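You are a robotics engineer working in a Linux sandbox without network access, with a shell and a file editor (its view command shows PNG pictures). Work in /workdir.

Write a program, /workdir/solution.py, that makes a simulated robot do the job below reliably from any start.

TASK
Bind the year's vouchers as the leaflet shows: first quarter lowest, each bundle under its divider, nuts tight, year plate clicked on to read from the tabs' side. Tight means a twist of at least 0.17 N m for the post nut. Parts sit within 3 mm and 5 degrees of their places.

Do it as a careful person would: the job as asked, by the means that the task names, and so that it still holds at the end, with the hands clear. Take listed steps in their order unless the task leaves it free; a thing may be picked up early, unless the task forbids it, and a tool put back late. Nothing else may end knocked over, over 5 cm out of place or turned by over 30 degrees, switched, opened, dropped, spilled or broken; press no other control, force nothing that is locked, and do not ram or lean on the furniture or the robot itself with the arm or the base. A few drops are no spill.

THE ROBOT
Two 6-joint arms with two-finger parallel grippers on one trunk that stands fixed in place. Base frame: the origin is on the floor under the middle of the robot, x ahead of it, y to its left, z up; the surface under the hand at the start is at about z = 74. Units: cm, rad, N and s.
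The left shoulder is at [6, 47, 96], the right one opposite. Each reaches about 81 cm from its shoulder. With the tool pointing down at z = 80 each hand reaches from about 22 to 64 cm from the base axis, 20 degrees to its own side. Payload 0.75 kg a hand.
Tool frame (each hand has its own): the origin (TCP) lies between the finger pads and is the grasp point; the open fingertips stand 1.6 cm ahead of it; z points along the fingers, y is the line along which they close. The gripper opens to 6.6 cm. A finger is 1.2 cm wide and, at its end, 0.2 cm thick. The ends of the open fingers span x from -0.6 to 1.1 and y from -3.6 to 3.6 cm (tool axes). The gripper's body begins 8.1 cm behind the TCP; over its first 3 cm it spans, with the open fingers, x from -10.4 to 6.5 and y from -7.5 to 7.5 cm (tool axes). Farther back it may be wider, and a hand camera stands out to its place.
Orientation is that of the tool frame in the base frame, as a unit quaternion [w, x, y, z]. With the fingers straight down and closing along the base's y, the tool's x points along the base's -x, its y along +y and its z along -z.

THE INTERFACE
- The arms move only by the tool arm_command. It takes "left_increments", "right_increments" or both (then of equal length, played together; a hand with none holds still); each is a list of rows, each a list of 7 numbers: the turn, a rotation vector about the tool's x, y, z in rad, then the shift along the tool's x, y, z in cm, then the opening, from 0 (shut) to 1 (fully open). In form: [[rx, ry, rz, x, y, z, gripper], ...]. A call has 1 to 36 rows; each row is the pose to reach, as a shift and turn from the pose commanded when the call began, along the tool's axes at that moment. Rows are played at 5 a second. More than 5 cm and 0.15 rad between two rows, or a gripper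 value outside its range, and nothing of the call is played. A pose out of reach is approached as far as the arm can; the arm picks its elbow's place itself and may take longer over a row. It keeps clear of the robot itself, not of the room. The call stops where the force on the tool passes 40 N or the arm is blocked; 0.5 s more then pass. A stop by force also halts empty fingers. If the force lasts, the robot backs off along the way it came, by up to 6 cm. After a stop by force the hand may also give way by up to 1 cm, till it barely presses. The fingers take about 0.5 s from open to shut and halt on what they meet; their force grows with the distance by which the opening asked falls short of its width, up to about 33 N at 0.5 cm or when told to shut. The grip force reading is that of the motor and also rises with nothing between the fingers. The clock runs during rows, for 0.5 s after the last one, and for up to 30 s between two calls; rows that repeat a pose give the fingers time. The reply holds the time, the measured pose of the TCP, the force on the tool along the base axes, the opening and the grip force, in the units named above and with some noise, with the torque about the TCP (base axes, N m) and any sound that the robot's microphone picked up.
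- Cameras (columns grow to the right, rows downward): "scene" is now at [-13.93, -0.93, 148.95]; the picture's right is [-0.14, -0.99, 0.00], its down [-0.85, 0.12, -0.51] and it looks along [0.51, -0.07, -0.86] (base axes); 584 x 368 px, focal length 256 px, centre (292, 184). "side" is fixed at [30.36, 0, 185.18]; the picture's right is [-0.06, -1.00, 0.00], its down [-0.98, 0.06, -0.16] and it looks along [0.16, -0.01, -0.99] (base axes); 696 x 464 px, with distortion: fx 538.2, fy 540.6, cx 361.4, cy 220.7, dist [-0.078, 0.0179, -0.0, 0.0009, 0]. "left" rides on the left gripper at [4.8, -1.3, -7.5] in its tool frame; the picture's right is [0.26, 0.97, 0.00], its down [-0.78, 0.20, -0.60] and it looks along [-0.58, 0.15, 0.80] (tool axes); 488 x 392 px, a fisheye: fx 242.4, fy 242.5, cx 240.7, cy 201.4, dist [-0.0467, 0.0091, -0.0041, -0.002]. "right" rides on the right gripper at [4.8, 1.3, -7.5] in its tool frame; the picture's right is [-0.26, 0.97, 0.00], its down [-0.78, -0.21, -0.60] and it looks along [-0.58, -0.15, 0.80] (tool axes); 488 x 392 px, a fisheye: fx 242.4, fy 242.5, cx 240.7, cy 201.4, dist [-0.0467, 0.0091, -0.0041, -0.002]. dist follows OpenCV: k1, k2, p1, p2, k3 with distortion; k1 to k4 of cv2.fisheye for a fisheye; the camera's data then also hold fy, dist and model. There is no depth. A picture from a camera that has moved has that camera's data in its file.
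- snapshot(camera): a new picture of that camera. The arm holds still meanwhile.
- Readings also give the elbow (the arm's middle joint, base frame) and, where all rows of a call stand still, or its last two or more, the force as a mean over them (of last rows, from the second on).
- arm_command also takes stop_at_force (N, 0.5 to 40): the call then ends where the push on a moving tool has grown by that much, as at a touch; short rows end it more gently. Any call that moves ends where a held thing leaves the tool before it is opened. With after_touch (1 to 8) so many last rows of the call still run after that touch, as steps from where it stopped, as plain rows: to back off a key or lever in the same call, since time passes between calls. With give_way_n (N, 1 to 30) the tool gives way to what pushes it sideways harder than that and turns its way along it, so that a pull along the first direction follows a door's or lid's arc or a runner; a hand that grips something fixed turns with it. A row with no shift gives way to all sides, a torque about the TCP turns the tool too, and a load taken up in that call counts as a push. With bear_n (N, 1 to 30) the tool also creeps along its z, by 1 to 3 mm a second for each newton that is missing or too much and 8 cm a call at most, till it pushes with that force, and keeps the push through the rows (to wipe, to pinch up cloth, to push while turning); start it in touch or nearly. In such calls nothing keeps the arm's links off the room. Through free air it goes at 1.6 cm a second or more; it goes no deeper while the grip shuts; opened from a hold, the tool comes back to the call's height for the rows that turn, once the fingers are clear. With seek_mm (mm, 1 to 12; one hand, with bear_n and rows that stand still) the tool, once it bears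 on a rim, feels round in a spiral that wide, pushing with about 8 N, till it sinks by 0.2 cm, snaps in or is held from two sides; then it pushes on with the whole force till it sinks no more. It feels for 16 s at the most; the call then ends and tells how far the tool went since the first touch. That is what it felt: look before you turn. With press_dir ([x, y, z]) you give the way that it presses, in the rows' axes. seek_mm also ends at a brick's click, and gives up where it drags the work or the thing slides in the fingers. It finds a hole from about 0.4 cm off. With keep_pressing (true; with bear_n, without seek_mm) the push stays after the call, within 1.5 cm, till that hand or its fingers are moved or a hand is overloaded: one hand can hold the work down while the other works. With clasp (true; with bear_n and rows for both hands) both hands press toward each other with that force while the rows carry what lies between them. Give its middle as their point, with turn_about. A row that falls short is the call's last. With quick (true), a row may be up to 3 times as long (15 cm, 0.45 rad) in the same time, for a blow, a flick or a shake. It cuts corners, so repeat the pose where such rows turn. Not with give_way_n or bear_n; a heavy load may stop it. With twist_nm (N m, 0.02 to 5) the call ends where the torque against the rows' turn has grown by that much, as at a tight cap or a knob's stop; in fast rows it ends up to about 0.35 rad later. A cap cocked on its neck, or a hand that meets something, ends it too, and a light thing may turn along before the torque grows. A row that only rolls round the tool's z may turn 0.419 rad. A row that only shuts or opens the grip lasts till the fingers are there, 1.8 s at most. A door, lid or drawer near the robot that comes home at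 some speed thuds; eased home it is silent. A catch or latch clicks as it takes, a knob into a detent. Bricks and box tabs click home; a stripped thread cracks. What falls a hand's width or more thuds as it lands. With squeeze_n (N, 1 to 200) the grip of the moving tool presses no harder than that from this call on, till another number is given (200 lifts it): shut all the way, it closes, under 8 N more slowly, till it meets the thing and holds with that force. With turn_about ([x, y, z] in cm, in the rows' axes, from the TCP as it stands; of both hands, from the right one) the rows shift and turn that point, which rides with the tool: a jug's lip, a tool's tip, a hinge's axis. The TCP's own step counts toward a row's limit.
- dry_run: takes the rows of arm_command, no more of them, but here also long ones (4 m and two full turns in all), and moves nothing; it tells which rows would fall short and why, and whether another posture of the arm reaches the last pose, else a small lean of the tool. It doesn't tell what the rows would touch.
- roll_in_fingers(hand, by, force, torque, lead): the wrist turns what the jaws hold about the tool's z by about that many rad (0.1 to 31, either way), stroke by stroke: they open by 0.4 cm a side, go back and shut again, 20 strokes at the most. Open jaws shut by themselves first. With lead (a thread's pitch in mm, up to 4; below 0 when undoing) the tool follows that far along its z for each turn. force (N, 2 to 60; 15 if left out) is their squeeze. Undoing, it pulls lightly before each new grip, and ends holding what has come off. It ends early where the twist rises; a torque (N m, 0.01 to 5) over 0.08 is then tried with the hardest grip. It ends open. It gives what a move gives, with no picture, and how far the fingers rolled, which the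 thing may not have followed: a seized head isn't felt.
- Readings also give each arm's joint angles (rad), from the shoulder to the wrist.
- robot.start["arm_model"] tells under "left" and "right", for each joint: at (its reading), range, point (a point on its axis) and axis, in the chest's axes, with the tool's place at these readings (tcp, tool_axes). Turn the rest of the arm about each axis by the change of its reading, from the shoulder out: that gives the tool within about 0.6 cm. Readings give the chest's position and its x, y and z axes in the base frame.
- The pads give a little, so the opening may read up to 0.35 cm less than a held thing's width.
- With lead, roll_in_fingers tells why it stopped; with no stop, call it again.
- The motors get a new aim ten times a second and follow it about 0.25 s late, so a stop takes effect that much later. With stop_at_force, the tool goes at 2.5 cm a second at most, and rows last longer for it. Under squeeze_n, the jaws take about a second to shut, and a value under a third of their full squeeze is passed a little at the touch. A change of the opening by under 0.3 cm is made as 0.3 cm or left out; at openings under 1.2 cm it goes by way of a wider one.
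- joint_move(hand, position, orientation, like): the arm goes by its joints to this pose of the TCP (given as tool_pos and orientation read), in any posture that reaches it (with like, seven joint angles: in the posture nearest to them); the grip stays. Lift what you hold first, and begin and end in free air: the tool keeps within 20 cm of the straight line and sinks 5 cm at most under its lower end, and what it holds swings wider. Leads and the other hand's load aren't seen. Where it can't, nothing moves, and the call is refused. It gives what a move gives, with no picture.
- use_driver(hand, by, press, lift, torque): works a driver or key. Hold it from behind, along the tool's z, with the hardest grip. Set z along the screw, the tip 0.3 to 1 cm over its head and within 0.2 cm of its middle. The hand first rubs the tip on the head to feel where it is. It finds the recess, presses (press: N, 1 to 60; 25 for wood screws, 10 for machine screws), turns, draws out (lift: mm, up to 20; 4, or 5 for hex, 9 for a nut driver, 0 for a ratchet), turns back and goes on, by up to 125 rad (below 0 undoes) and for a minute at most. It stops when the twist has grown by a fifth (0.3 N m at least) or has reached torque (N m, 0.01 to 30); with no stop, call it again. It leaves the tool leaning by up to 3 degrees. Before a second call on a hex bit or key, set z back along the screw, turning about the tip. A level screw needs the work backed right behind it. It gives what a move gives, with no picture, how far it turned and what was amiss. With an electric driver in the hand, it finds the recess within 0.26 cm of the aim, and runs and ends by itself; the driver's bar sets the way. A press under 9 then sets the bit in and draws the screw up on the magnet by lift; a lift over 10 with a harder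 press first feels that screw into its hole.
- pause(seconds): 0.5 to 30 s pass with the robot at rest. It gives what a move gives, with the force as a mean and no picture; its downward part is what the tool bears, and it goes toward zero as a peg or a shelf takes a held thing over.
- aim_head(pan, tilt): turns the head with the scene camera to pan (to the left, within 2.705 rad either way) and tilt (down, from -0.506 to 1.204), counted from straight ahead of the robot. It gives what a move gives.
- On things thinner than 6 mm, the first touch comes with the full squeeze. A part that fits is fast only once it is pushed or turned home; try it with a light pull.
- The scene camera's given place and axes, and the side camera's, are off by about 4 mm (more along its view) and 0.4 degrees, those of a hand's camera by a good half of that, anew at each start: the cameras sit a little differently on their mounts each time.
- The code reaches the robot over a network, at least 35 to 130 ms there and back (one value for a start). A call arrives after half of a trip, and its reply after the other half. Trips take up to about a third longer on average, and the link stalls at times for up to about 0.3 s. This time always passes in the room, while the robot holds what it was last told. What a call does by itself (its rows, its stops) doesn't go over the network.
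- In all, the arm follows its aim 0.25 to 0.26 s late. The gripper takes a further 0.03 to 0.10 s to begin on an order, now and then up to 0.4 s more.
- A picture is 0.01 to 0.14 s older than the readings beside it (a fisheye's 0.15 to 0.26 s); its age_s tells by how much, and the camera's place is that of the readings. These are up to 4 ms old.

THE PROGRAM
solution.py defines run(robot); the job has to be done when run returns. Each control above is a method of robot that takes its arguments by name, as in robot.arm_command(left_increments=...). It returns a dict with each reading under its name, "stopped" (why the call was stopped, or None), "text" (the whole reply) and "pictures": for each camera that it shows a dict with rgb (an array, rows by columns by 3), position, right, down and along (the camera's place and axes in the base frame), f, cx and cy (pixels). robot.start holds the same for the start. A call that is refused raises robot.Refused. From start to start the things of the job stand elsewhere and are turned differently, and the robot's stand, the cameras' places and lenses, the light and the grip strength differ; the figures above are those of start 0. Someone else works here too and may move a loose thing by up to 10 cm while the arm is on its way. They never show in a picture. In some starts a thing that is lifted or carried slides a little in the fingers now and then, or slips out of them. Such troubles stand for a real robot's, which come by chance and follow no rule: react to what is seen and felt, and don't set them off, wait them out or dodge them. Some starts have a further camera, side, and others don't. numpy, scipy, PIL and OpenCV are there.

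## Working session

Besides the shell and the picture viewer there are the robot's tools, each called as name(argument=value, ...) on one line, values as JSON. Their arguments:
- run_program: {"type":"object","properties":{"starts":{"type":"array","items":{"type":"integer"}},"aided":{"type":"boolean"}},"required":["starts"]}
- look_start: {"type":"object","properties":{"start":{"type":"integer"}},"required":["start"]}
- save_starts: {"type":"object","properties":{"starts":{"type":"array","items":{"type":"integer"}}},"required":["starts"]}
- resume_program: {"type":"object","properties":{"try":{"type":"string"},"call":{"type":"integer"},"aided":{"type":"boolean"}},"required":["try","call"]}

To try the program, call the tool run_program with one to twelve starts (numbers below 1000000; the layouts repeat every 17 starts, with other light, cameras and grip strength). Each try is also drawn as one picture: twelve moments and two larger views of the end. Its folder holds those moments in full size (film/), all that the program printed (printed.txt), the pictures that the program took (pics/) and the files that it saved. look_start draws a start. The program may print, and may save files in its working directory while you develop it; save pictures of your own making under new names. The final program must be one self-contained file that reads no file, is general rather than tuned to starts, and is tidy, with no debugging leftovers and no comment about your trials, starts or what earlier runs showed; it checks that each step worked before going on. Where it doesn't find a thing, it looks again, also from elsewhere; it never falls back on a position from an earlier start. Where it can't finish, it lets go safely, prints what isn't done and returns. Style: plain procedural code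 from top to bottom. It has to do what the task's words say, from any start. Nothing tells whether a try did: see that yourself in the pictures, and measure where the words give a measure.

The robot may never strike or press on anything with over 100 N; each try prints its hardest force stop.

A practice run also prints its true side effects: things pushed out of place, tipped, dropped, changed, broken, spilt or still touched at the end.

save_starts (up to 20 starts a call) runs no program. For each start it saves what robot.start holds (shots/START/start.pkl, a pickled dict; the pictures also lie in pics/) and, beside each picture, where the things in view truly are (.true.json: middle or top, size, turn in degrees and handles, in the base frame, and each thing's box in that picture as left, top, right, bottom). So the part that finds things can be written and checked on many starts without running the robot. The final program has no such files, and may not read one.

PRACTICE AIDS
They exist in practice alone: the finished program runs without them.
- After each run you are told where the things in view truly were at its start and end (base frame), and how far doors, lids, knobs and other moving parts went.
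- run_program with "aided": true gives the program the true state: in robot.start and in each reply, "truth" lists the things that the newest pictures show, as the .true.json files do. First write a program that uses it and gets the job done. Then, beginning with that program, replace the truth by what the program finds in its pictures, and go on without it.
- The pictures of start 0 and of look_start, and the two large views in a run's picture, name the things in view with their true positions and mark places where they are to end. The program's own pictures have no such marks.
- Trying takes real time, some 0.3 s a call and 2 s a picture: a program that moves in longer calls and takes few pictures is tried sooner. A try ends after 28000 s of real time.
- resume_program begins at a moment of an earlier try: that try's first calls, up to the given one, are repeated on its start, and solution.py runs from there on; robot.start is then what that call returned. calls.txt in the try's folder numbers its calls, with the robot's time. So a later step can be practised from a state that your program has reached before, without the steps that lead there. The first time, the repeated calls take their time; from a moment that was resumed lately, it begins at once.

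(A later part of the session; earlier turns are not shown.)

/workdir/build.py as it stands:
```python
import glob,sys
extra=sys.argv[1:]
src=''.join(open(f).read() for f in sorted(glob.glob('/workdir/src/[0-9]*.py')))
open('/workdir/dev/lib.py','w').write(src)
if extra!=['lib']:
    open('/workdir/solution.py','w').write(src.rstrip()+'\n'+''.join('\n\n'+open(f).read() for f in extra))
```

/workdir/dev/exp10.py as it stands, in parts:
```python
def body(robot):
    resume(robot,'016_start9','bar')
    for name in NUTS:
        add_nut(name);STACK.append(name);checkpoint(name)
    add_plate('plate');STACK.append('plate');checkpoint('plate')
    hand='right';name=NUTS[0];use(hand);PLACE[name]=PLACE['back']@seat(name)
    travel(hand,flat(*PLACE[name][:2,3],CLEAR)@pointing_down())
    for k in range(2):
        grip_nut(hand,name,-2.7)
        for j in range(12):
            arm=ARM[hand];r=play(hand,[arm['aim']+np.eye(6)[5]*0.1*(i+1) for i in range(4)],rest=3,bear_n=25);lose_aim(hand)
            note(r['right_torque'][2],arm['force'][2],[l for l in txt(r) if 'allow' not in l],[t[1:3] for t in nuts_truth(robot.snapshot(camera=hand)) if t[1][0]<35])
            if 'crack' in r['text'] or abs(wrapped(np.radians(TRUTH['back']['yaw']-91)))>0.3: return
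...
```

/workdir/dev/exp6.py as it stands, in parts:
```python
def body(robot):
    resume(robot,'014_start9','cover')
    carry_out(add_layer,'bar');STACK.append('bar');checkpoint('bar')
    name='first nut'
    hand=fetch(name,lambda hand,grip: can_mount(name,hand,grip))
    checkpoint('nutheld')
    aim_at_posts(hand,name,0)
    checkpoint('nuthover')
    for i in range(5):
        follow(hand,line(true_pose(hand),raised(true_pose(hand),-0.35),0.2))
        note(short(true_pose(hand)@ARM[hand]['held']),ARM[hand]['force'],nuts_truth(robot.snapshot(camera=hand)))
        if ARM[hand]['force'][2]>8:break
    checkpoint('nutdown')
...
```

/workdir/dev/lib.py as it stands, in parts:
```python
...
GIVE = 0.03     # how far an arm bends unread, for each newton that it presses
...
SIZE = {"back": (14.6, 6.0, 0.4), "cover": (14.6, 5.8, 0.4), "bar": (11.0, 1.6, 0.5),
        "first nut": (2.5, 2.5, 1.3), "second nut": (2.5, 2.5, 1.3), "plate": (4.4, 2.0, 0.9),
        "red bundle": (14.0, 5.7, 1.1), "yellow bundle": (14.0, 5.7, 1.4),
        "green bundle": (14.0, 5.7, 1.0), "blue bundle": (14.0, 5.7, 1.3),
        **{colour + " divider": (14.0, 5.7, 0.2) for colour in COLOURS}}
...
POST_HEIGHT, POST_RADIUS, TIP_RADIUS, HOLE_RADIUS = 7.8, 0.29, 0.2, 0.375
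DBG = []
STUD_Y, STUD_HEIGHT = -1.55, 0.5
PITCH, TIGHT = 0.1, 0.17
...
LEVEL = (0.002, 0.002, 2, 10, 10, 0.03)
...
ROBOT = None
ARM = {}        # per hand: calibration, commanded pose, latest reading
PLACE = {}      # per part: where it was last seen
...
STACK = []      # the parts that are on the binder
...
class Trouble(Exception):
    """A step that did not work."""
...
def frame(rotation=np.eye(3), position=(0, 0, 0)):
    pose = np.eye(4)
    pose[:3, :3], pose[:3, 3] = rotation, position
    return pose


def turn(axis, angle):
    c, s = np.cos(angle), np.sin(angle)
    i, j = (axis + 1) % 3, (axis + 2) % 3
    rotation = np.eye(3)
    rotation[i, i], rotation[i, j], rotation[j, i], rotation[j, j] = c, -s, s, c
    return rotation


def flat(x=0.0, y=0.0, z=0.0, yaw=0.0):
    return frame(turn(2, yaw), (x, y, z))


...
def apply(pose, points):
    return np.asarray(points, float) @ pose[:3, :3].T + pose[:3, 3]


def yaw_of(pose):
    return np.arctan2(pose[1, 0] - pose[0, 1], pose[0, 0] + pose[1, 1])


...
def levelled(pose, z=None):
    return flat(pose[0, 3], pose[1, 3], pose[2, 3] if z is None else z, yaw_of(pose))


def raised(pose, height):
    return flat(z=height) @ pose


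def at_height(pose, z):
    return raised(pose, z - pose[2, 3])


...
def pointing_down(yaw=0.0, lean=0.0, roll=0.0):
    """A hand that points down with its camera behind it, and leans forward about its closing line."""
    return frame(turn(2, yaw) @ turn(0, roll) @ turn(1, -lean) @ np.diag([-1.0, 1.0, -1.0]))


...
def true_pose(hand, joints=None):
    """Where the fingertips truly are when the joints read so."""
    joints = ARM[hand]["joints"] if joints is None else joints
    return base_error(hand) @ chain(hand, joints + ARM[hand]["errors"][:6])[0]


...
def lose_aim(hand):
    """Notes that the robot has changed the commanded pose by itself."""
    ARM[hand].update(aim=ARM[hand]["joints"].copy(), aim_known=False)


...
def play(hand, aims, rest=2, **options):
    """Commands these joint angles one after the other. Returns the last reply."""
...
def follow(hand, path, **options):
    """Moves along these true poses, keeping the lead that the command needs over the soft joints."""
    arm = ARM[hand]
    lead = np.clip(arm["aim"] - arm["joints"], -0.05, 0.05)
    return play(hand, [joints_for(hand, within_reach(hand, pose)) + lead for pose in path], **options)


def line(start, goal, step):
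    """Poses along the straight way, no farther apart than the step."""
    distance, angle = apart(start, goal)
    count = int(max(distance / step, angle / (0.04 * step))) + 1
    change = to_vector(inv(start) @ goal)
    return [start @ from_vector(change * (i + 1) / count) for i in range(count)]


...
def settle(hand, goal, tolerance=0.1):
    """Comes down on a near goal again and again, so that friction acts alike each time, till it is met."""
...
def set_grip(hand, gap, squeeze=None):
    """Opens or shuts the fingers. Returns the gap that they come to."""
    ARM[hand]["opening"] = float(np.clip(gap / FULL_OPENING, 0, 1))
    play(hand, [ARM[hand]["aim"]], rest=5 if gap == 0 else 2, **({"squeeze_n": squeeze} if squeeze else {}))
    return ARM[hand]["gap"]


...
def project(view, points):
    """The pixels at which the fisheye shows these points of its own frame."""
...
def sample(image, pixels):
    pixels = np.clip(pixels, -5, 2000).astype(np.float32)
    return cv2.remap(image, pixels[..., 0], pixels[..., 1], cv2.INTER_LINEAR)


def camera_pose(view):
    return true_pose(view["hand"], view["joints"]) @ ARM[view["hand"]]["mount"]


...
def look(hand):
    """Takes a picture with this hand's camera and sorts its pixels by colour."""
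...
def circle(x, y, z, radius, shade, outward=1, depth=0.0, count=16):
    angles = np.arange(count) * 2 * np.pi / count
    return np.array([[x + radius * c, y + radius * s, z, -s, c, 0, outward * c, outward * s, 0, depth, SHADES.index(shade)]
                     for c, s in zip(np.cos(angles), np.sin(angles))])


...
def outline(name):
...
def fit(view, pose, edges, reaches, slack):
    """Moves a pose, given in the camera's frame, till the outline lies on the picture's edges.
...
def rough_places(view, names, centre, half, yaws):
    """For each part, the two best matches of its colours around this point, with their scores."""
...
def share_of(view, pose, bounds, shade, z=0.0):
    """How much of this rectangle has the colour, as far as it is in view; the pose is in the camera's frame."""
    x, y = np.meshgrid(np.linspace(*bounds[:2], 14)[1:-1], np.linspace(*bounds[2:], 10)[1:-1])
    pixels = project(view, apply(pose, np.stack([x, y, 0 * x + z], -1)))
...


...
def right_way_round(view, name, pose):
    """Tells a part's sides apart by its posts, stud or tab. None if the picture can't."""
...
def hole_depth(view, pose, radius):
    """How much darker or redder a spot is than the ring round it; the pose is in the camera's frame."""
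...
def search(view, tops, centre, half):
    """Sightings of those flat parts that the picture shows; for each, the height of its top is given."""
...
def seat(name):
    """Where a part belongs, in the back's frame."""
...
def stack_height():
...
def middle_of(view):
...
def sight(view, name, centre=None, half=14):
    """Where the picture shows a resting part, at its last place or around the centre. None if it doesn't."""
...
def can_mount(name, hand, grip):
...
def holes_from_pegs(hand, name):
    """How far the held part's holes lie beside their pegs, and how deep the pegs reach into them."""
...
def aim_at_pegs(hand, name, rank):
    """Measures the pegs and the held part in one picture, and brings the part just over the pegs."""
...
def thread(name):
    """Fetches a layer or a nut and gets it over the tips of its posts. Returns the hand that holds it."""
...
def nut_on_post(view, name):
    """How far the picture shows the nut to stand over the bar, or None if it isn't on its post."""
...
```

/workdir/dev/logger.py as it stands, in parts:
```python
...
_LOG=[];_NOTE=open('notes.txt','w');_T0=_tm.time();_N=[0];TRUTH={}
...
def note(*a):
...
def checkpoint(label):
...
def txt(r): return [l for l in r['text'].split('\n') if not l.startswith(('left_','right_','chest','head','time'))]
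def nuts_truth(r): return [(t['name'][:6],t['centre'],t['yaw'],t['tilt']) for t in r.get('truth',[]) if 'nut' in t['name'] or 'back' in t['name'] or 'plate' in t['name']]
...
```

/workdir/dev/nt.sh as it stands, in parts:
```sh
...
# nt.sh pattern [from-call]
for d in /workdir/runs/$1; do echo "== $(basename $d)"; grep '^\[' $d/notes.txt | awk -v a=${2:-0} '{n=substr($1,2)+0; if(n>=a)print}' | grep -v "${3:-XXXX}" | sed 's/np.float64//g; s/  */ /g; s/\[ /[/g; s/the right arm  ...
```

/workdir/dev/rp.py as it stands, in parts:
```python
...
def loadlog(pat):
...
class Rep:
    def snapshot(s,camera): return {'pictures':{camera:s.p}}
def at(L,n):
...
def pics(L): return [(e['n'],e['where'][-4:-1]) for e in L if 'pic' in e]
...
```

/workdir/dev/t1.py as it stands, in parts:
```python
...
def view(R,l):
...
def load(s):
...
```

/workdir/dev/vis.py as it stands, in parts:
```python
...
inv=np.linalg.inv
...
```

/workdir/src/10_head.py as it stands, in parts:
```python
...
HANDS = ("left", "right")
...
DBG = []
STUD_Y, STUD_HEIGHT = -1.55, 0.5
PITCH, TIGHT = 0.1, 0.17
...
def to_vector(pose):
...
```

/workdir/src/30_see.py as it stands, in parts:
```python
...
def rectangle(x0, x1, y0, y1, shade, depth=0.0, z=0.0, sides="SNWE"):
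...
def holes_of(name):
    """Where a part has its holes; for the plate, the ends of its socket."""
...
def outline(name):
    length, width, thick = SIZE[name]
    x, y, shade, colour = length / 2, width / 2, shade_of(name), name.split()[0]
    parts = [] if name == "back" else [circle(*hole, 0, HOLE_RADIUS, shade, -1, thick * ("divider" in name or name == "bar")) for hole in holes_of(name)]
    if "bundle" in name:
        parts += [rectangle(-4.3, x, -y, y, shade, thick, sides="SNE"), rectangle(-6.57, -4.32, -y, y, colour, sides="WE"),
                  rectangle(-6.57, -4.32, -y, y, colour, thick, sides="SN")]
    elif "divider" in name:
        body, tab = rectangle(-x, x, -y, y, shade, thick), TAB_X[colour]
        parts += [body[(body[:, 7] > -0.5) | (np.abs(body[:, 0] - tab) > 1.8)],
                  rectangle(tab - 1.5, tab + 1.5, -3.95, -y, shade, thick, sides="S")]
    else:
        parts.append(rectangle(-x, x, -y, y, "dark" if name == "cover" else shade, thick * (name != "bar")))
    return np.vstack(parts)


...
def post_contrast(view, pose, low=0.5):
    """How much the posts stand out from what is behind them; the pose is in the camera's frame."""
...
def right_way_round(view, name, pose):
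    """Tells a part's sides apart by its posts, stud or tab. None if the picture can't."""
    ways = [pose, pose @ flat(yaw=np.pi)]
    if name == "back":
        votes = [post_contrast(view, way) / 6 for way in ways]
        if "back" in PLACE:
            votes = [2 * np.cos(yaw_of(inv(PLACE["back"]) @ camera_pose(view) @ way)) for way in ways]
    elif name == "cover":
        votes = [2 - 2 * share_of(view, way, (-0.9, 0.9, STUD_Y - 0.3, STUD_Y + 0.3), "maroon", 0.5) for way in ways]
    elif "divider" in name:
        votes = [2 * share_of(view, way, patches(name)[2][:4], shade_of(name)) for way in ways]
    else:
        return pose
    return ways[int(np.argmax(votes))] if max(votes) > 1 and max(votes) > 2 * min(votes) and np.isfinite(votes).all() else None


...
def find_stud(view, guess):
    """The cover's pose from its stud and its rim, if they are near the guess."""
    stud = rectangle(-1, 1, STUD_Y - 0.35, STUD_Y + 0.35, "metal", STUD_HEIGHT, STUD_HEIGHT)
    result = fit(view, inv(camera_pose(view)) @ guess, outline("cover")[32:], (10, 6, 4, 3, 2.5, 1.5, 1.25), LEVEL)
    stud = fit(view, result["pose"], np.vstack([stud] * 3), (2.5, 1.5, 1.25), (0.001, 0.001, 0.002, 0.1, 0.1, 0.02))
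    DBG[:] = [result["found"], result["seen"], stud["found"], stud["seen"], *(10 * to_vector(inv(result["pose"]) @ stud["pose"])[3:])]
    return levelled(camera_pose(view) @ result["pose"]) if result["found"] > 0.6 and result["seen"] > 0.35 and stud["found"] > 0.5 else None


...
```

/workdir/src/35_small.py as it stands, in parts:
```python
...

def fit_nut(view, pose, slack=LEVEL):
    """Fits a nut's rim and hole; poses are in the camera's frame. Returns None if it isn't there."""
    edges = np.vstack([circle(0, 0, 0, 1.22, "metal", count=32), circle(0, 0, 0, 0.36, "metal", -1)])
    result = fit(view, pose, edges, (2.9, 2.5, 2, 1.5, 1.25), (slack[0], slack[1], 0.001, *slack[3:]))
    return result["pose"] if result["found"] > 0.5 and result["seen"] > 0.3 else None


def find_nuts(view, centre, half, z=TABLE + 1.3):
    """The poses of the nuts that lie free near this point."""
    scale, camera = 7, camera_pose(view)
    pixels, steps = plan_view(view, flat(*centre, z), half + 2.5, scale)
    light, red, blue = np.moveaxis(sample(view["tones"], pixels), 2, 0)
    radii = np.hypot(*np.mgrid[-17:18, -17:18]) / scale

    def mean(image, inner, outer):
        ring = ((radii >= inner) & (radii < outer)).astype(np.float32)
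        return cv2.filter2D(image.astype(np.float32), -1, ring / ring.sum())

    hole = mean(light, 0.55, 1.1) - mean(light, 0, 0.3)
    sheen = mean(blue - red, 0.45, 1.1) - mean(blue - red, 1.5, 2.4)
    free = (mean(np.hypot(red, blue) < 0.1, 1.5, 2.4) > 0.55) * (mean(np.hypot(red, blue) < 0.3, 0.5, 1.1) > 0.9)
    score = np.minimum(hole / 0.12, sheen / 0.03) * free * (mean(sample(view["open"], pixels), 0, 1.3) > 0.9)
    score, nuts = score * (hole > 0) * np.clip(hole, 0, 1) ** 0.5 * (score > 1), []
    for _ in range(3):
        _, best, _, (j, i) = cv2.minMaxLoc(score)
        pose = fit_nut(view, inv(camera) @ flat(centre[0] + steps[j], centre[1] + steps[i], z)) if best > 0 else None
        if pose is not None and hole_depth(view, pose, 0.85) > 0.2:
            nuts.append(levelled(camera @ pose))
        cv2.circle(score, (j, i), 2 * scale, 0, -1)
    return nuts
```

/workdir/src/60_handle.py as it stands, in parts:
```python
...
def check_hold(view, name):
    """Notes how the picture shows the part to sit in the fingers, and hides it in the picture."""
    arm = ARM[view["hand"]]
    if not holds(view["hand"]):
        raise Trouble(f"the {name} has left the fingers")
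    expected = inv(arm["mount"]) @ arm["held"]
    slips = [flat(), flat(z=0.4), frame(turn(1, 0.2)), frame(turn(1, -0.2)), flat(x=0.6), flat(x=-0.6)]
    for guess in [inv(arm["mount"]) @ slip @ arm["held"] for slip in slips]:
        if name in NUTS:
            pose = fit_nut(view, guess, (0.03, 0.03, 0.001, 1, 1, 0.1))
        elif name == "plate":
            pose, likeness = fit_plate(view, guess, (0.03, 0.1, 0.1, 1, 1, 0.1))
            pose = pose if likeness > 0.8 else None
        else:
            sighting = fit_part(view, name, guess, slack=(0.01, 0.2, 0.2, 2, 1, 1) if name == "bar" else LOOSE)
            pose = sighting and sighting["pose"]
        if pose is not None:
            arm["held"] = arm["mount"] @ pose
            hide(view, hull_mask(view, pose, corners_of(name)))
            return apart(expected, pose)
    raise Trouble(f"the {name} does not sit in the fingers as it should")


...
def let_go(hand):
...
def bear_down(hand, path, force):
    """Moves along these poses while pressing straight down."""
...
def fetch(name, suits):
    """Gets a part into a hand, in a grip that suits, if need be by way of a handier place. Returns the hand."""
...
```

```bash
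cd /workdir/dev; cat > c1.py <<'E'
from rp import *
L=loadlog('021_start9');ims=[]
for n,_ in pics(L)[:3]:
    v=at(L,n);g=inv(camera_pose(v))@PLACE['back']@seat('cover');e=outline('cover')
    m=rough_places(v,['cover'],(*middle_of(v),80.8),18,np.radians(np.arange(0,360,10)))['cover'];print(n,v['hand'],[(round(s,2),p[:2,3],round(np.degrees(yaw_of(p)))) for s,p in m])
    g=inv(camera_pose(v))@at_height(m[0][1],80.45)
    r=fit(v,g,e,(10,6,4,3,2.5,1.5,1.25),LEVEL);P=r['pose'];print(r['seen'],r['found'],share_of(v,P,(-7.3,7.3,-2.9,2.9),'maroon'),right_way_round(v,'cover',P) is None,(camera_pose(v)@P)[:3,3])
    im=cv2.resize((255*(v['rgb']/255)**.7).astype(np.uint8),None,fx=1.5,fy=1.5)
    for p in project(v,apply(P,e[:,:3])): cv2.circle(im,(int(1.5*p[0]),int(1.5*p[1])),1,(0,255,0),-1)
    ims.append(im[::-1,::-1][100:550,100:600])
sv('a',ims,3)
E
python3 c1.py
```

```text
668 right [(0.58, array([29.11, -1.54]), 80), (0.25, array([27.24, -5.98]), 30)]
1.0 0.8041237113402062 0.630923 True [28.88 -1.48 80.47]
671 right [(0.58, array([29.19, -1.79]), 80), (0.26, array([27.95, -5.74]), -150)]
1.0 0.8505154639175257 0.63608116 True [28.86 -1.47 80.43]
674 right [(0.35, array([29.89, -2.27]), 90), (0.23, array([28.11, -6.82]), 40)]
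0.3917525773195876 0.9736842105263158 0.8627937 True [28.84 -1.48 80.46]
```

View /workdir/pics/a.png

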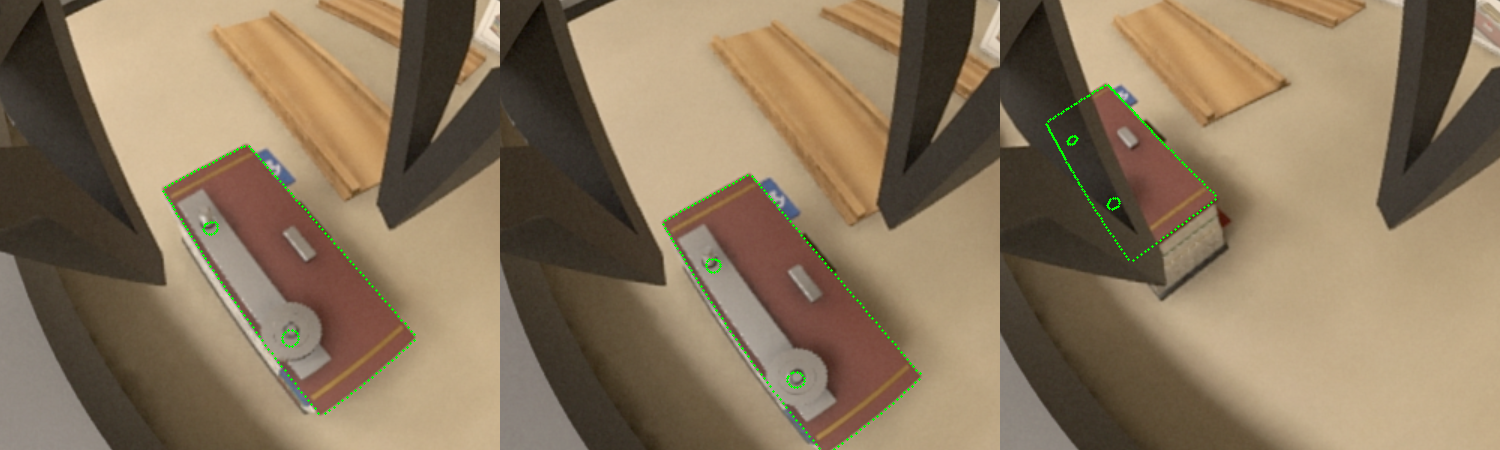

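```bash
cd /workdir; python3 - <<'E'
p='src/30_see.py';s=open(p).read()
s=s.replace('''    if name == "back":
        votes = [post_contrast(view, way) / 6 for way in ways]
        if "back" in PLACE:
            votes = [2 * np.cos(yaw_of(inv(PLACE["back"]) @ camera_pose(view) @ way)) for way in ways]
''','''    if name in STACK or name == "back" and name in PLACE:
        votes = [2 * np.cos(yaw_of(inv(PLACE["back"]) @ camera_pose(view) @ way)) for way in ways]
    elif name == "back":
        votes = [post_contrast(view, way) / 6 for way in ways]
''')
s=s.replace('''    parts = [] if name == "back" else [circle(*hole, 0, HOLE_RADIUS, shade, -1, thick * ("divider" in name or name == "bar")) for hole in holes_of(name)]
''','''    holes = [] if name == "back" or "bar" in STACK else holes_of(name)
    parts = [circle(*hole, 0, HOLE_RADIUS, shade, -1, thick * ("divider" in name or name == "bar")) for hole in holes]
''')
s=s.replace('outline("cover")[32:]','outline("cover")')
open(p,'w').write(s)
E
python3 build.py lib; cd dev; cat > c2.py <<'E'
from rp import *
L=loadlog('021_start9');ims=[]
for n,_ in pics(L)[:6]:
    v=at(L,n);b=sight(v,'back',middle_of(v),18);print(n,None if b is None else np.r_[b[:3,3],np.degrees(yaw_of(b))])
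    if b is not None:
        PLACE['back']=b;c=find_stud(v,b@seat('cover'));print('  ',np.array(DBG),None if c is None else c[:3,3]);PLACE['first nut']=b@seat('first nut');print('  ',nut_on_post(v,'first nut'))
        P=inv(camera_pose(v))@b@seat('cover')@flat(0,STUD_Y,.5);x,y=np.meshgrid(np.arange(-2,2,.01),np.arange(-1,1,.01));px=project(v,apply(P,np.dstack([x,y,0*x]))).astype(np.float32)
        im=(255*(cv2.remap(v['rgb'],px[...,0],px[...,1],cv2.INTER_CUBIC).clip(0,255)/255)**.7).astype(np.uint8);cv2.rectangle(im,(100,65),(300,135),(0,255,0),1);ims.append(im)
sv('a',ims,4)
E
python3 c2.py
```

```text
668 [28.48 -1.45 74.41 87.12]
   [ 0.92  1.    0.64  1.   -0.44  0.9  -0.05] [28.49 -1.45 80.44]
   0.40557233808632986
671 [28.61 -1.61 74.41 87.19]
   [ 0.97  1.    0.5   1.   -0.39  1.23 -0.02] None
   0.12047450306678797
674 [27.82 -1.57 74.41 86.95]
   [ 0.97  0.47  0.73  1.   -0.47  1.55 -0.07] [27.82 -1.57 80.41]
   None
678 None
682 None
685 None
```

View /workdir/pics/a.png

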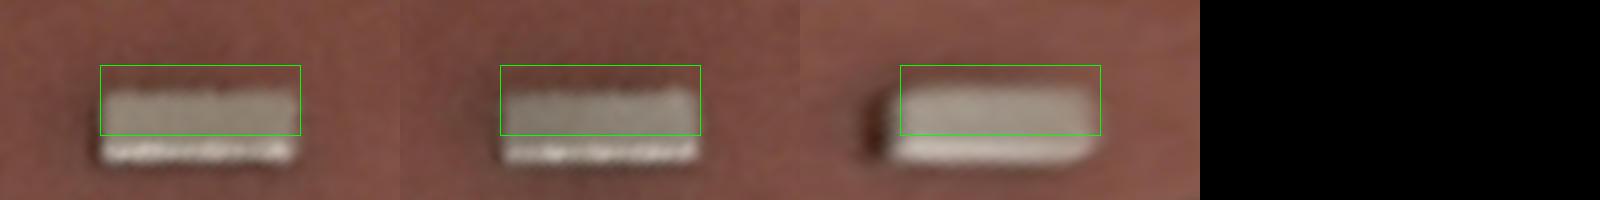

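```bash
cd /workdir/dev; cat > c3.py <<'E'
from rp import *
ims=[]
def add(v,P,tag):
    e=inv(P)[:3,3]-(0,STUD_Y,.5)
    Q=P@flat(0,STUD_Y,.5);x,y=np.meshgrid(np.arange(-1.6,1.6,.01),np.arange(-1,1,.01));px=project(v,apply(Q,np.dstack([x,y,0*x]))).astype(np.float32)
    im=(255*(cv2.remap(v['rgb'],px[...,0],px[...,1],cv2.INTER_CUBIC).clip(0,255)/255)**.7).astype(np.uint8);cv2.rectangle(im,(60,65),(260,135),(0,255,0),1)
    cv2.putText(im,'%s %.2f %.2f d%.0f'%(tag,e[0]/e[2],e[1]/e[2],norm(e)),(3,14),0,.5,(255,255,0),1);ims.append(im)
for pat in ('014_start9','016_start9','019_start9','018_start9'):
    L=loadlog(pat)
    for n,w in pics(L):
        if pat=='014_start9' and n<440 or pat[:3] in('019','018') and n not in(574,585,581,588,602,609,667): continue
        v=at(L,n);arm=ARM[v['hand']];STACK[:]=[s for s in STACK]
        for g in ([inv(arm['mount'])@arm['held']] if 'held' in arm else [])+[inv(camera_pose(v))@PLACE['cover'],inv(camera_pose(v))@PLACE['back']@seat('cover')]:
            r=fit(v,g,outline('cover'),(10,6,4,3,2.5,1.5,1.25),LEVEL[:5]+(0.3,))
            if r['found']>0.8 and r['seen']>.4 and sample(v['open'],project(v,apply(r['pose'],[[(0,STUD_Y,.5)]])))[0,0]>.9: add(v,r['pose'],str(n));break
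sv('a',ims[:15],5)
E
python3 c3.py
```

```text
(no output)
```

View /workdir/pics/a.png

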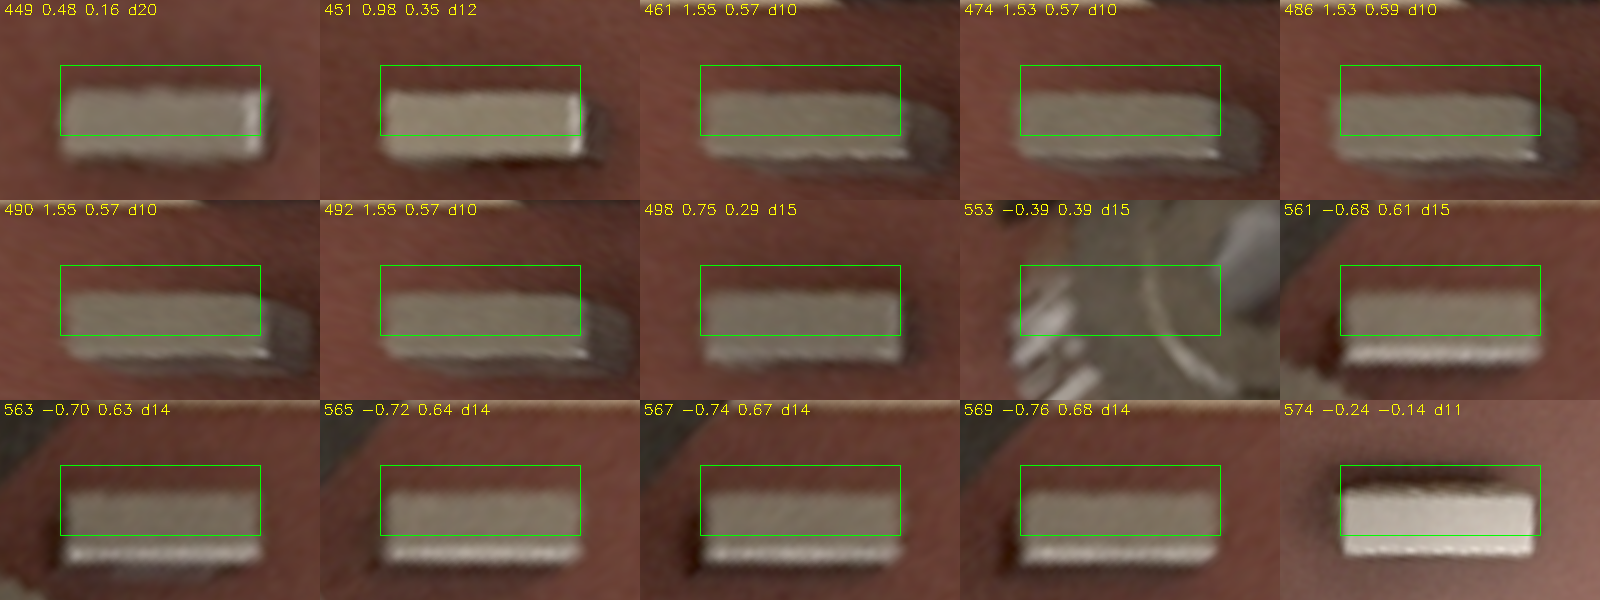

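```bash
cd /workdir; sed -i 's/STUD_Y, STUD_HEIGHT = -1.55, 0.5/STUD_Y, STUD_HEIGHT = -1.3, 0.5/' src/10_head.py; python3 build.py lib; cd dev; cat > c4.py <<'E'
from t1 import *
for s in (0,18,36,54,72,90):
    R,L=load(s);out=[]
    for l in L:
        t=[t for t in l['truth'] if t['name']=='binder cover']
        if not t or l['cam'] not in HANDS: continue
        v=view(R,l)
        if norm(camera_pose(v)[:3,3]-t[0]['centre'])>22: continue
        S=search(v,{'cover':75.6},np.array(t[0]['centre'][:2]),5)
        if S:
            r=fit(v,S['cover']['pose'],rectangle(-1,1,STUD_Y-.35,STUD_Y+.35,'metal',0,.5,),(2.9,2.5,1.5,1.25),(.001,.001,.002,.5,.5,.01))
            out.append(to_vector(inv(S['cover']['pose'])@r['pose'])[3:5]*10)
    print(s,*out[:8])
E
timeout 300 python3 c4.py; cd ..; python3 build.py dev/logger.py dev/exp11.py
```

```text
Traceback (most recent call last):
  File "/workdir/dev/c4.py", line 3, in <module>
    R,L=load(s);out=[]
        ~~~~^^^
  File "/workdir/dev/t1.py", line 16, in load
    R=Fake(L);wake(R);return R,L
              ~~~~^^^
  File "/workdir/dev/lib.py", line 370, in wake
    "lens": robot.start["pictures"][hand]}
            ~~~~~~~~~~~~~~~~~~~~~~~^^^^^^
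KeyError: 'left'
```

resume_program(try="020_start9", call=664, aided=true)

```text
start 9: the program ran to its end; ended at 1686 s after 180 calls; force stops 0; side effects: none; picture: runs/022_start9/film.png
truly, at the start (base frame, cm): binder back middle [42.2, -10.1, 78.1], turned 169.0 degrees; red voucher bundle middle [45.6, -44.3, 74.5], turned -3.0 degrees; first quarter divider middle [45.5, 14.0, 75.3], turned 168.0 degrees; yellow voucher bundle middle [59.9, -18.0, 74.7], turned 1.0 degrees; second quarter divider middle [64.6, 7.4, 75.3], turned -179.0 degrees; green voucher bundle middle [62.4, -45.6, 74.5], turned -165.0 degrees; third quarter divider middle [43.4, 4.0, 75.3], turned 168.0 degrees; blue voucher bundle middle [42.5, -32.2, 74.6], turned -1.0 degrees; fourth quarter divider middle [47.7, 24.0, 75.3], turned 168.0 degrees; binder cover middle [64.4, 16.8, 75.6], turned -179.0 degrees; clamp bar middle [64.3, 24.0, 75.4], turned -179.0 degrees; post nut middle [77.1, -45.7, 74.6], turned 158.0 degrees; post nut middle [57.0, -26.0, 74.6], turned -161.0 degrees; year plate middle [66.6, -55.8, 74.4], turned -160.0 degrees; long card rest middle [45.4, 13.5, 74.6], turned -102.0 degrees; short card rest middle [64.5, 13.8, 74.6], turned -89.0 degrees
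truly, at the end (base frame, cm): binder back middle [26.9, -0.4, 78.1], turned 66.0 degrees; red voucher bundle middle [26.9, -0.4, 75.0], turned 66.0 degrees; first quarter divider middle [27.5, -0.6, 75.7], turned 66.0 degrees; yellow voucher bundle middle [26.9, -0.4, 76.4], turned 66.0 degrees; second quarter divider middle [27.4, -0.6, 77.2], turned 66.0 degrees; green voucher bundle middle [26.8, -0.4, 77.8], turned 66.0 degrees; third quarter divider middle [27.3, -0.7, 78.4], turned 66.0 degrees; blue voucher bundle middle [26.8, -0.4, 79.2], turned 66.0 degrees; fourth quarter divider middle [27.4, -0.6, 79.9], turned 66.0 degrees; binder cover middle [27.0, -0.4, 80.5], turned 66.0 degrees; clamp bar middle [25.3, 0.4, 80.6], turned 66.0 degrees; post nut middle [26.7, 3.6, 81.5], turned -37.0 degrees; post nut middle [23.8, -2.8, 81.5], turned 61.0 degrees; year plate middle [66.6, -55.8, 74.4], turned -160.0 degrees; long card rest middle [45.4, 13.5, 74.6], turned -102.0 degrees; short card rest middle [64.8, 13.7, 74.6], turned -89.0 degrees
nut
    raise Trouble(f"the {name} is not seen on its post")
<run_path>.Trouble: the second nut is not seen on its post
```

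```bash
cd /workdir; sed 's/np.float64//g; s/  */ /g; s/\[ /[/g' runs/022_start9/notes.txt | cut -c1-330 | head -90
```

```text
[668] locate back [28.86 -1.5 74.41 84.09 0. ]
[683] take right second nut lean 0.72 off 0.3 True 2.38 [77.37 -45.79 75.32 -0. 0. ]
[693] put_down right second nut [56. -42. 75.3 -28.67 0. ]
[705] take right second nut lean 0.00 off 0.0 True 2.33 [55.93 -42.31 75.3 0. 0. ]
[707] pegs second nut 0 [0.5 0.5 0.78 1. ] [0. -0.05 0.78 -0.03]
[713] hover 0.066 0.028 0.048
[715] in 0.016 0.016 [-0.8 -0.7 1.6] 0.126
[717] in 0.107 0.022 [-0.9 -0.7 0.6] 0.495
[726] grip 0.736 [0.82 -1.65 -2.89]
[728] fast 5.39 0.03 False [-2. -3.7 4.8] 1.195
[734] grip 0.626 [0.03 0.25 -1.16]
[736] fast 5.394 0.02 False [-2.3 -5.2 6.9] 0.807
[744] grip 0.587 [0.49 -0.62 0.96]
[746] fast 5.393 0.06 False [-0.2 -3.2 5.6] 0.57
[752] grip 0.486 [-0.39 -0.33 -0.57]
[754] fast 5.392 0.01 False [-2.7 -4.7 3.5] 0.746
[762] grip 0.471 [1.31 -1.15 -0.43]
[764] fast 5.396 0.01 False [0.1 0.6 12.3] 0.695
[773] grip 0.294 [-0.15 -0.04 -2.98]
[775] fast 5.393 0.01 False [-1.1 -2.9 6.2] 0.833
[783] grip 0.237 [-1.39 0.33 0.76]
[785] fast 5.397 0.04 False [-0.1 0.6 10.1] 0.412
[792] grip 0.138 [0.27 -0.05 -0.15]
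[794] STOPPED arm_command stopped in row 5 (right hand): the torque grew by the amount asked; the commanded pose is now the measured one
[794] fast 1.449 -0.11 True [0.9 2.7 3.9] 0.516
[794] CHECKPOINT snug t=399
[802] grip 0.148 [-0.48 1.73 2.1 ]
[806] 0 0.1 [0. -3.8 2.9] 0.338 2.31 [([28.4, -1.1, 78.1], 82.0), ([27.1, 2.6, 81.6], 117.0)]
[808] 0 0.13 [-0.3 -1.5 5.9] 0.339 2.31 [([28.4, -1.1, 78.1], 82.0), ([27.1, 2.6, 81.6], 100.0)]
[810] 0 0.13 [1.2 2.1 6.1] 0.331 2.31 [([28.4, -1.1, 78.1], 82.0), ([27.1, 2.6, 81.6], 83.0)]
[812] 0 0.16 [-1.5 -4.6 4.1] 0.33 2.31 [([28.4, -1.1, 78.1], 82.0), ([27.1, 2.6, 81.6], 66.0)]
[814] 0 0.17 [-0.3 -3. 4.6] 0.32 2.31 [([28.4, -1.1, 78.1], 82.0), ([27.1, 2.6, 81.6], 50.0)]
[816] 0 0.23 [-0.2 -3.1 3.4] 0.32 2.31 [([28.4, -1.1, 78.1], 81.0), ([27.1, 2.6, 81.6], 33.0)]
[818] 0 0.27 [0.7 -0.5 3.7] 0.31 2.31 [([28.4, -1.1, 78.1], 81.0), ([27.1, 2.6, 81.6], 17.0)]
[820] 0 0.23 [0.6 -1.6 4.6] 0.31 2.33 [([28.4, -1.1, 78.1], 81.0), ([27.1, 2.6, 81.5], 1.0)]
[822] 0 0.24 [0.2 -1.2 4.9] 0.309 2.33 [([28.4, -1.1, 78.1], 81.0), ([27.1, 2.7, 81.5], -15.0)]
[824] 0 0.23 [0. 3.4 3.4] 0.291 2.33 [([27.2, -1.0, 78.1], 71.0), ([26.7, 2.9, 81.5], -30.0)]
[830] grip 0.147 [-0.46 0.8 -0.82]
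[834] 3 0.21 [-1.2 -2.4 8.3] 0.544 2.31 [([27.3, -1.2, 78.1], 70.0), ([26.7, 2.7, 81.5], -31.0)]
[836] 3 0.13 [1.6 0. 3.3] 0.504 2.33 [([27.2, -1.1, 78.1], 70.0), ([26.7, 2.8, 81.5], -33.0)]
[838] 3 -0.05 [-0.8 -3.7 5.1] 0.485 2.11 [([27.0, -0.7, 78.1], 68.0), ([26.7, 3.2, 81.5], -34.0), ([24.1, -3.3, 81.5], 63.0)]
[840] 3 0.21 [-0.8 -3. 6.8] 0.507 2.0 [([26.9, -0.4, 78.1], 66.0), ([26.7, 3.6, 81.5], -37.0), ([23.8, -2.9, 81.5], 61.0)]
[844] Traceback (most recent call last):
 File "solution.py", line 1700, in logged
 try: body(Proxy(robot))
 ~~~~^^^^^^^^^^^^^^
 File "solution.py", line 1731, in body
 grip_nut(hand,name,-2.0);robot.snapshot(camera=hand);y0=TRUTH['back']['yaw']
 ~~~~~~~~^^^^^^^^^^^^^^^^
 File "solution.py", line 1568, in grip_nut
 raise Trouble(f"the {name} is not seen on its post")
<run_path>.Trouble: the second nut is not seen on its post

[844] END t=611 cpu=3
```

```bash
cd /workdir; cat > src/75_finish.py <<'E'


# ---------------------------------------------------------------- the nuts and the plate

def spin(hand, angle, **options):
    """Turns the wrist quickly. Returns the reply."""
    aim, count = ARM[hand]["aim"], int(abs(angle) / 0.4) + 1
    return play(hand, [aim + np.eye(6)[5] * angle * (i + 1) / count for i in range(count)], **options)


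def follow_binder(view, name):
    """Notes how far the picture shows the binder to have turned about this nut's post, and returns that angle."""
    post, camera = PLACE["back"] @ seat(name), camera_pose(view)
    fits = [fit(view, inv(camera) @ post @ flat(yaw=yaw) @ inv(seat(name)) @ seat("cover"), outline("cover"),
                (10, 10, 6, 4, 3, 2.5, 1.5), (0.002, 0.002, 0.2, 0.5, 0.5, 0.03)) for yaw in (0, -0.15, -0.3, -0.45)]
    best = max(fits, key=lambda one: one["found"] * one["seen"])
    angle = yaw_of(inv(post) @ camera @ best["pose"]) if best["found"] > 0.6 else 0.0
    DBG[:] = [best["found"], best["seen"]]
    PLACE["back"] = post @ flat(yaw=angle) @ inv(seat(name))
    return angle


def nut_on_post(view, name):
    """How far the picture shows the nut to stand over the bar, or None if it isn't on its post."""
    goal, camera = PLACE["back"] @ seat(name), camera_pose(view)
    shifts = [(0, 0)] + [0.35 * turn(2, angle)[:2, 0] for angle in np.arange(6) * np.pi / 3]
    fits = [fit_nut(view, inv(camera) @ goal @ flat(*shift, height), (0.002, 0.002, 0.001, 1, 1, 0.5)) for shift in shifts for height in (0.1, 0.6)]
    best = max(fits, key=lambda one: one["found"])
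    offset = (camera @ best["pose"] - goal)[:3, 3]
    DBG[:] = [best["found"], best["seen"], *offset]
    if best["found"] < 0.55 or best["seen"] < 0.3 or norm(offset[:2]) > 1.0 or not -0.4 < offset[2] < 1.1:
        return None
    PLACE["back"] = flat(*offset[:2]) @ PLACE["back"]
    PLACE[name] = raised(PLACE["back"] @ seat(name), offset[2])
    return offset[2]


def over_bar(hand):
    """How high the fingertips are over the clamp bar."""
    return true_pose(hand)[2, 3] + 0.7 * GIVE * max(ARM[hand]["force"][2], 0) - PLACE["back"][2, 3] - stack_height()


def grip_nut(hand, name, wrist, inset):
    """Lifts the fingers off the nut, turns the wrist back to this angle, looks, and grips the nut anew.

    The inset is how far the nut lies from the wrist's axis toward the middle of the pads.
    """
    set_grip(hand, 4.6)
    ARM[hand].pop("held", None)
    follow(hand, line(true_pose(hand), raised(true_pose(hand), 2.7 - over_bar(hand)), 1.0))
    spin(hand, wrist - ARM[hand]["joints"][5])
    view = look(hand)
    follow_binder(view, name)
    if (height := nut_on_post(view, name)) is None:
        raise Trouble(f"the {name} is not seen on its post")
    goal = flat(*PLACE[name][:3, 3], yaw_of(true_pose(hand) @ pointing_down())) @ pointing_down() @ flat(-inset, 0, 0.9 + min(height, 0))
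    settle(hand, goal, 0.16)
    note('grip', np.array(DBG), to_vector(inv(goal) @ true_pose(hand))[3:] * 10, over_bar(hand))
    if abs(set_grip(hand, 0, 200) - SIZE[name][0]) > 0.35:
        raise Trouble(f"the fingers missed the {name}")
    return height


def run_down(hand, name):
    """Spins a nut down its post till it bears on the bar. Returns the twist that the wrist reads at idle."""
    idle = []
    for _ in range(14):
        height = grip_nut(hand, name, -2.7, 0.08)
        if height < 0.3 and len(idle) > 8:
            break
        reply = spin(hand, 5.4, bear_n=5, twist_nm=0.11)
        lose_aim(hand)
        note('fast', reply[hand + "_torque"][2], bool(reply["stopped"]), ARM[hand]['force'], over_bar(hand))
        if reply["stopped"] and height < 0.35:
            break
        idle += [] if reply["stopped"] else [reply[hand + "_torque"][2]]
    else:
        raise Trouble(f"the {name} does not run down its post")
    return np.median(idle) if len(idle) > 2 else 0.04


def tighten(hand, name, idle):
    """Turns a nut on in small steps till it is tight, pressing just so hard that the binder doesn't turn along."""
    press, reached = 5, 0.0
    for _ in range(5):
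        grip_nut(hand, name, -2.0, 0.27)
        twists = [0.0, 0.0]
        for _ in range(10):
            nut, start = PLACE["back"] @ seat(name), true_pose(hand)
            path = [nut @ flat(yaw=-0.1 * step) @ inv(nut) @ start for step in (1, 2, 3, 4)]
            reply = follow(hand, path, rest=3, bear_n=press)
            twists.append(reply[hand + "_torque"][2] - idle)
            lose_aim(hand)
            angle = follow_binder(look(hand), name)
            note('slow', press, twists[-1], ARM[hand]['force'], over_bar(hand), ARM[hand]['gap'], angle, np.array(DBG), [l for l in txt(reply) if 'allow' not in l], TRUTH.get('back', {}).get('yaw'), [t[2] for t in nuts_truth(_LOG[-1]['reply']) if t[0] == 'post n' and norm(np.array(t[1]) - nut[:3, 3]) < 3])
            if over_bar(hand) < 0.1 or ARM[hand]["gap"] < 2.22:
                break
            reached = max(reached, np.mean(twists[-2:]))
            if reached > 1.35 * TIGHT:
                return
            if angle < -0.07:
                press = min(press + 3, 14)
                break
        if reached > 1.15 * TIGHT and max(twists) < reached + 0.02:
            return
    if reached < 1.1 * TIGHT:
        raise Trouble(f"the {name} does not come tight")


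def add_nut(name):
    hand = thread(name)
    tighten(hand, name, run_down(hand, name))
    let_go(hand)


def add_plate(name):
    hand = fetch(name, lambda hand, grip: can_mount(name, hand, grip))
    checkpoint('plateheld')
    aim_at_pegs(hand, name, 0)
    checkpoint('platehover')
    set_grip(hand, 0, 200)
    for step in (0.5, 0.3):
        follow(hand, line(true_pose(hand), raised(true_pose(hand), -step), 0.2))
        note('in', check_hold(look(hand), name), ARM[hand]['force'], holes_from_pegs(hand, name))
        if ARM[hand]['force'][2] > 6:
            break
    for force in (8, 16, 24, 30):
        reply = bear_down(hand, [true_pose(hand)] * 8, force)
        note('press', force, txt(reply), ARM[hand]['force'], holes_from_pegs(hand, name), [t for t in nuts_truth(ROBOT.snapshot(camera=hand)) if t[0] != 'post n'])
        if 'click' in reply['text']:
            break
    let_go(hand)
    look(hand)
E
python3 - <<'E'
p='/workdir/src/35_small.py';s=open(p).read()
old=s[s.index("def fit_nut("):s.index("def find_nuts(")]
s=s.replace(old,'''def fit_nut(view, pose, slack=LEVEL):
    """Fits a nut's rim and hole; poses are in the camera's frame."""
    edges = np.vstack([circle(0, 0, 0, 1.22, "metal", count=32), circle(0, 0, 0, 0.36, "metal", -1)])
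    result = fit(view, pose, edges, (2.9, 2.5, 2, 1.5, 1.25), (slack[0], slack[1], 0.001, *slack[3:]))
    return dict(result, found=result["found"] * (result["seen"] > 0.3))


''')
s=s.replace('''        pose = fit_nut(view, inv(camera) @ flat(centre[0] + steps[j], centre[1] + steps[i], z)) if best > 0 else None
        if pose is not None and hole_depth(view, pose, 0.85) > 0.2:
            nuts.append(levelled(camera @ pose))
''','''        nut = best > 0 and fit_nut(view, inv(camera) @ flat(centre[0] + steps[j], centre[1] + steps[i], z))
        if nut and nut["found"] > 0.5 and hole_depth(view, nut["pose"], 0.85) > 0.2:
            nuts.append(levelled(camera @ nut["pose"]))
''')
open(p,'w').write(s)
p='/workdir/src/60_handle.py';s=open(p).read()
s=s.replace('''            pose = fit_nut(view, guess, (0.03, 0.03, 0.001, 1, 1, 0.1))
''','''            nut = fit_nut(view, guess, (0.03, 0.03, 0.001, 1, 1, 0.1))
            pose = nut["pose"] if nut["found"] > 0.5 else None
''')
open(p,'w').write(s)
p='/workdir/src/75_finish.py';s=open(p).read()
s=s.replace('''best["found"] < 0.55 or best["seen"] < 0.3 or ''','''best["found"] < 0.55 or ''')
open(p,'w').write(s)
E
python3 build.py lib; cd dev; cat > n1.py <<'E'
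from rp import *
for pat,name in (('022_start9','second nut'),('020_start9','first nut')):
  L=loadlog(pat)
  for n,w in pics(L):
    if not('grip_nut' in w or (n>800 and pat[2]=='2')): continue
    v=at(L,n);y0=yaw_of(PLACE['back']);a=follow_binder(v,name);d=np.array(DBG);t=[t for t in L[[e['n'] for e in L].index(n)]['reply']['truth'] if 'nut' in t['name'] and norm(np.array(t['centre'])-(PLACE['back']@seat(name))[:3,3])<3]
    print(n,'yaw %.1f -> %.1f'%(np.degrees(y0),np.degrees(y0+a)),v['truth'].get('back',{}).get('yaw'),d,*((nut_on_post(v,name) is not None,np.array(DBG),t[0]['centre'][2]) if 'grip_nut' in w else ()))
E
python3 n1.py
```

```text
721 yaw 84.1 -> 84.1 84.0 [0.81 0.65] True [0.96 1.   0.15 0.1  0.73] 82.2
732 yaw 84.1 -> 84.1 84.0 [0.84 0.62] True [ 0.94  1.   -0.01  0.02  0.63] 82.1
740 yaw 84.1 -> 83.5 83.0 [0.84 0.62] True [0.92 1.   0.05 0.1  0.59] 82.0
750 yaw 84.1 -> 83.5 83.0 [0.8  0.62] True [ 0.94  1.   -0.    0.03  0.48] 81.9
758 yaw 84.1 -> 82.3 82.0 [0.81 0.61] True [ 0.92  1.   -0.01  0.23  0.45] 81.9
768 yaw 84.1 -> 81.7 82.0 [0.85 0.62] True [ 0.96  1.   -0.11  0.08  0.29] 81.8
779 yaw 84.1 -> 81.7 82.0 [0.83 0.61] True [0.94 1.   0.04 0.03 0.23] 81.7
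789 yaw 84.1 -> 81.6 81.0 [0.76 0.62] True [ 0.96  1.    0.   -0.01  0.11] 81.6
798 yaw 84.1 -> 81.6 81.0 [0.88 0.76] True [ 0.96  1.    0.03 -0.06  0.14] 81.6
804 yaw 84.1 -> 81.8 82.0 [0.83 0.74]
806 yaw 84.1 -> 81.6 82.0 [0.82 0.76]
808 yaw 84.1 -> 81.7 82.0 [0.8  0.64]
810 yaw 84.1 -> 84.1 82.0 [0.55 0.58]
812 yaw 84.1 -> 81.4 82.0 [0.81 0.52]
814 yaw 84.1 -> 81.4 82.0 [0.91 0.54]
816 yaw 84.1 -> 81.3 81.0 [0.99 0.51]
818 yaw 84.1 -> 81.5 81.0 [0.98 0.64]
820 yaw 84.1 -> 81.4 81.0 [0.88 0.72]
822 yaw 84.1 -> 81.2 81.0 [0.8  0.65]
824 yaw 84.1 -> 70.7 71.0 [0.87 0.61]
828 yaw 73.1 -> 70.9 71.0 [0.8  0.72] True [ 0.92  1.   -0.46  0.11  0.12] 81.5
832 yaw 73.1 -> 70.9 71.0 [0.81 0.67]
834 yaw 73.1 -> 70.3 70.0 [0.8  0.77]
836 yaw 73.1 -> 69.6 70.0 [0.8  0.72]
838 yaw 73.1 -> 68.2 68.0 [0.81 0.64]
840 yaw 73.1 -> 65.9 66.0 [0.62 0.59]
844 yaw 68.1 -> 66.2 66.0 [0.75 0.71] False [0.33 0.9  0.24 0.35 0.76] 81.5
567 yaw 91.4 -> 91.5 91.0 [0.86 0.88] True [0.98 1.   0.09 0.06 0.67] 82.2
578 yaw 91.4 -> 91.6 91.0 [0.9 0.9] True [ 0.96  1.    0.02 -0.02  0.61] 82.1
587 yaw 91.4 -> 91.4 91.0 [0.88 0.9 ] True [0.96 1.   0.01 0.05 0.55] 82.0
597 yaw 91.4 -> 91.5 91.0 [0.88 0.89] True [0.94 1.   0.01 0.04 0.46] 81.9
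608 yaw 91.4 -> 91.5 91.0 [0.87 0.91] True [ 0.98  1.   -0.02 -0.01  0.34] 81.8
618 yaw 91.4 -> 91.6 91.0 [0.9 0.9] True [0.92 1.   0.03 0.04 0.3 ] 81.8
628 yaw 91.4 -> 91.6 91.0 [0.9  0.91] True [ 1.    1.   -0.01 -0.01  0.17] 81.7
639 yaw 91.4 -> 91.5 91.0 [0.89 0.9 ] True [ 0.94  1.   -0.01  0.04  0.1 ] 81.6
649 yaw 91.4 -> 92.2 92.0 [0.89 0.93] True [ 1.    1.    0.08 -0.09  0.11] 81.6
```

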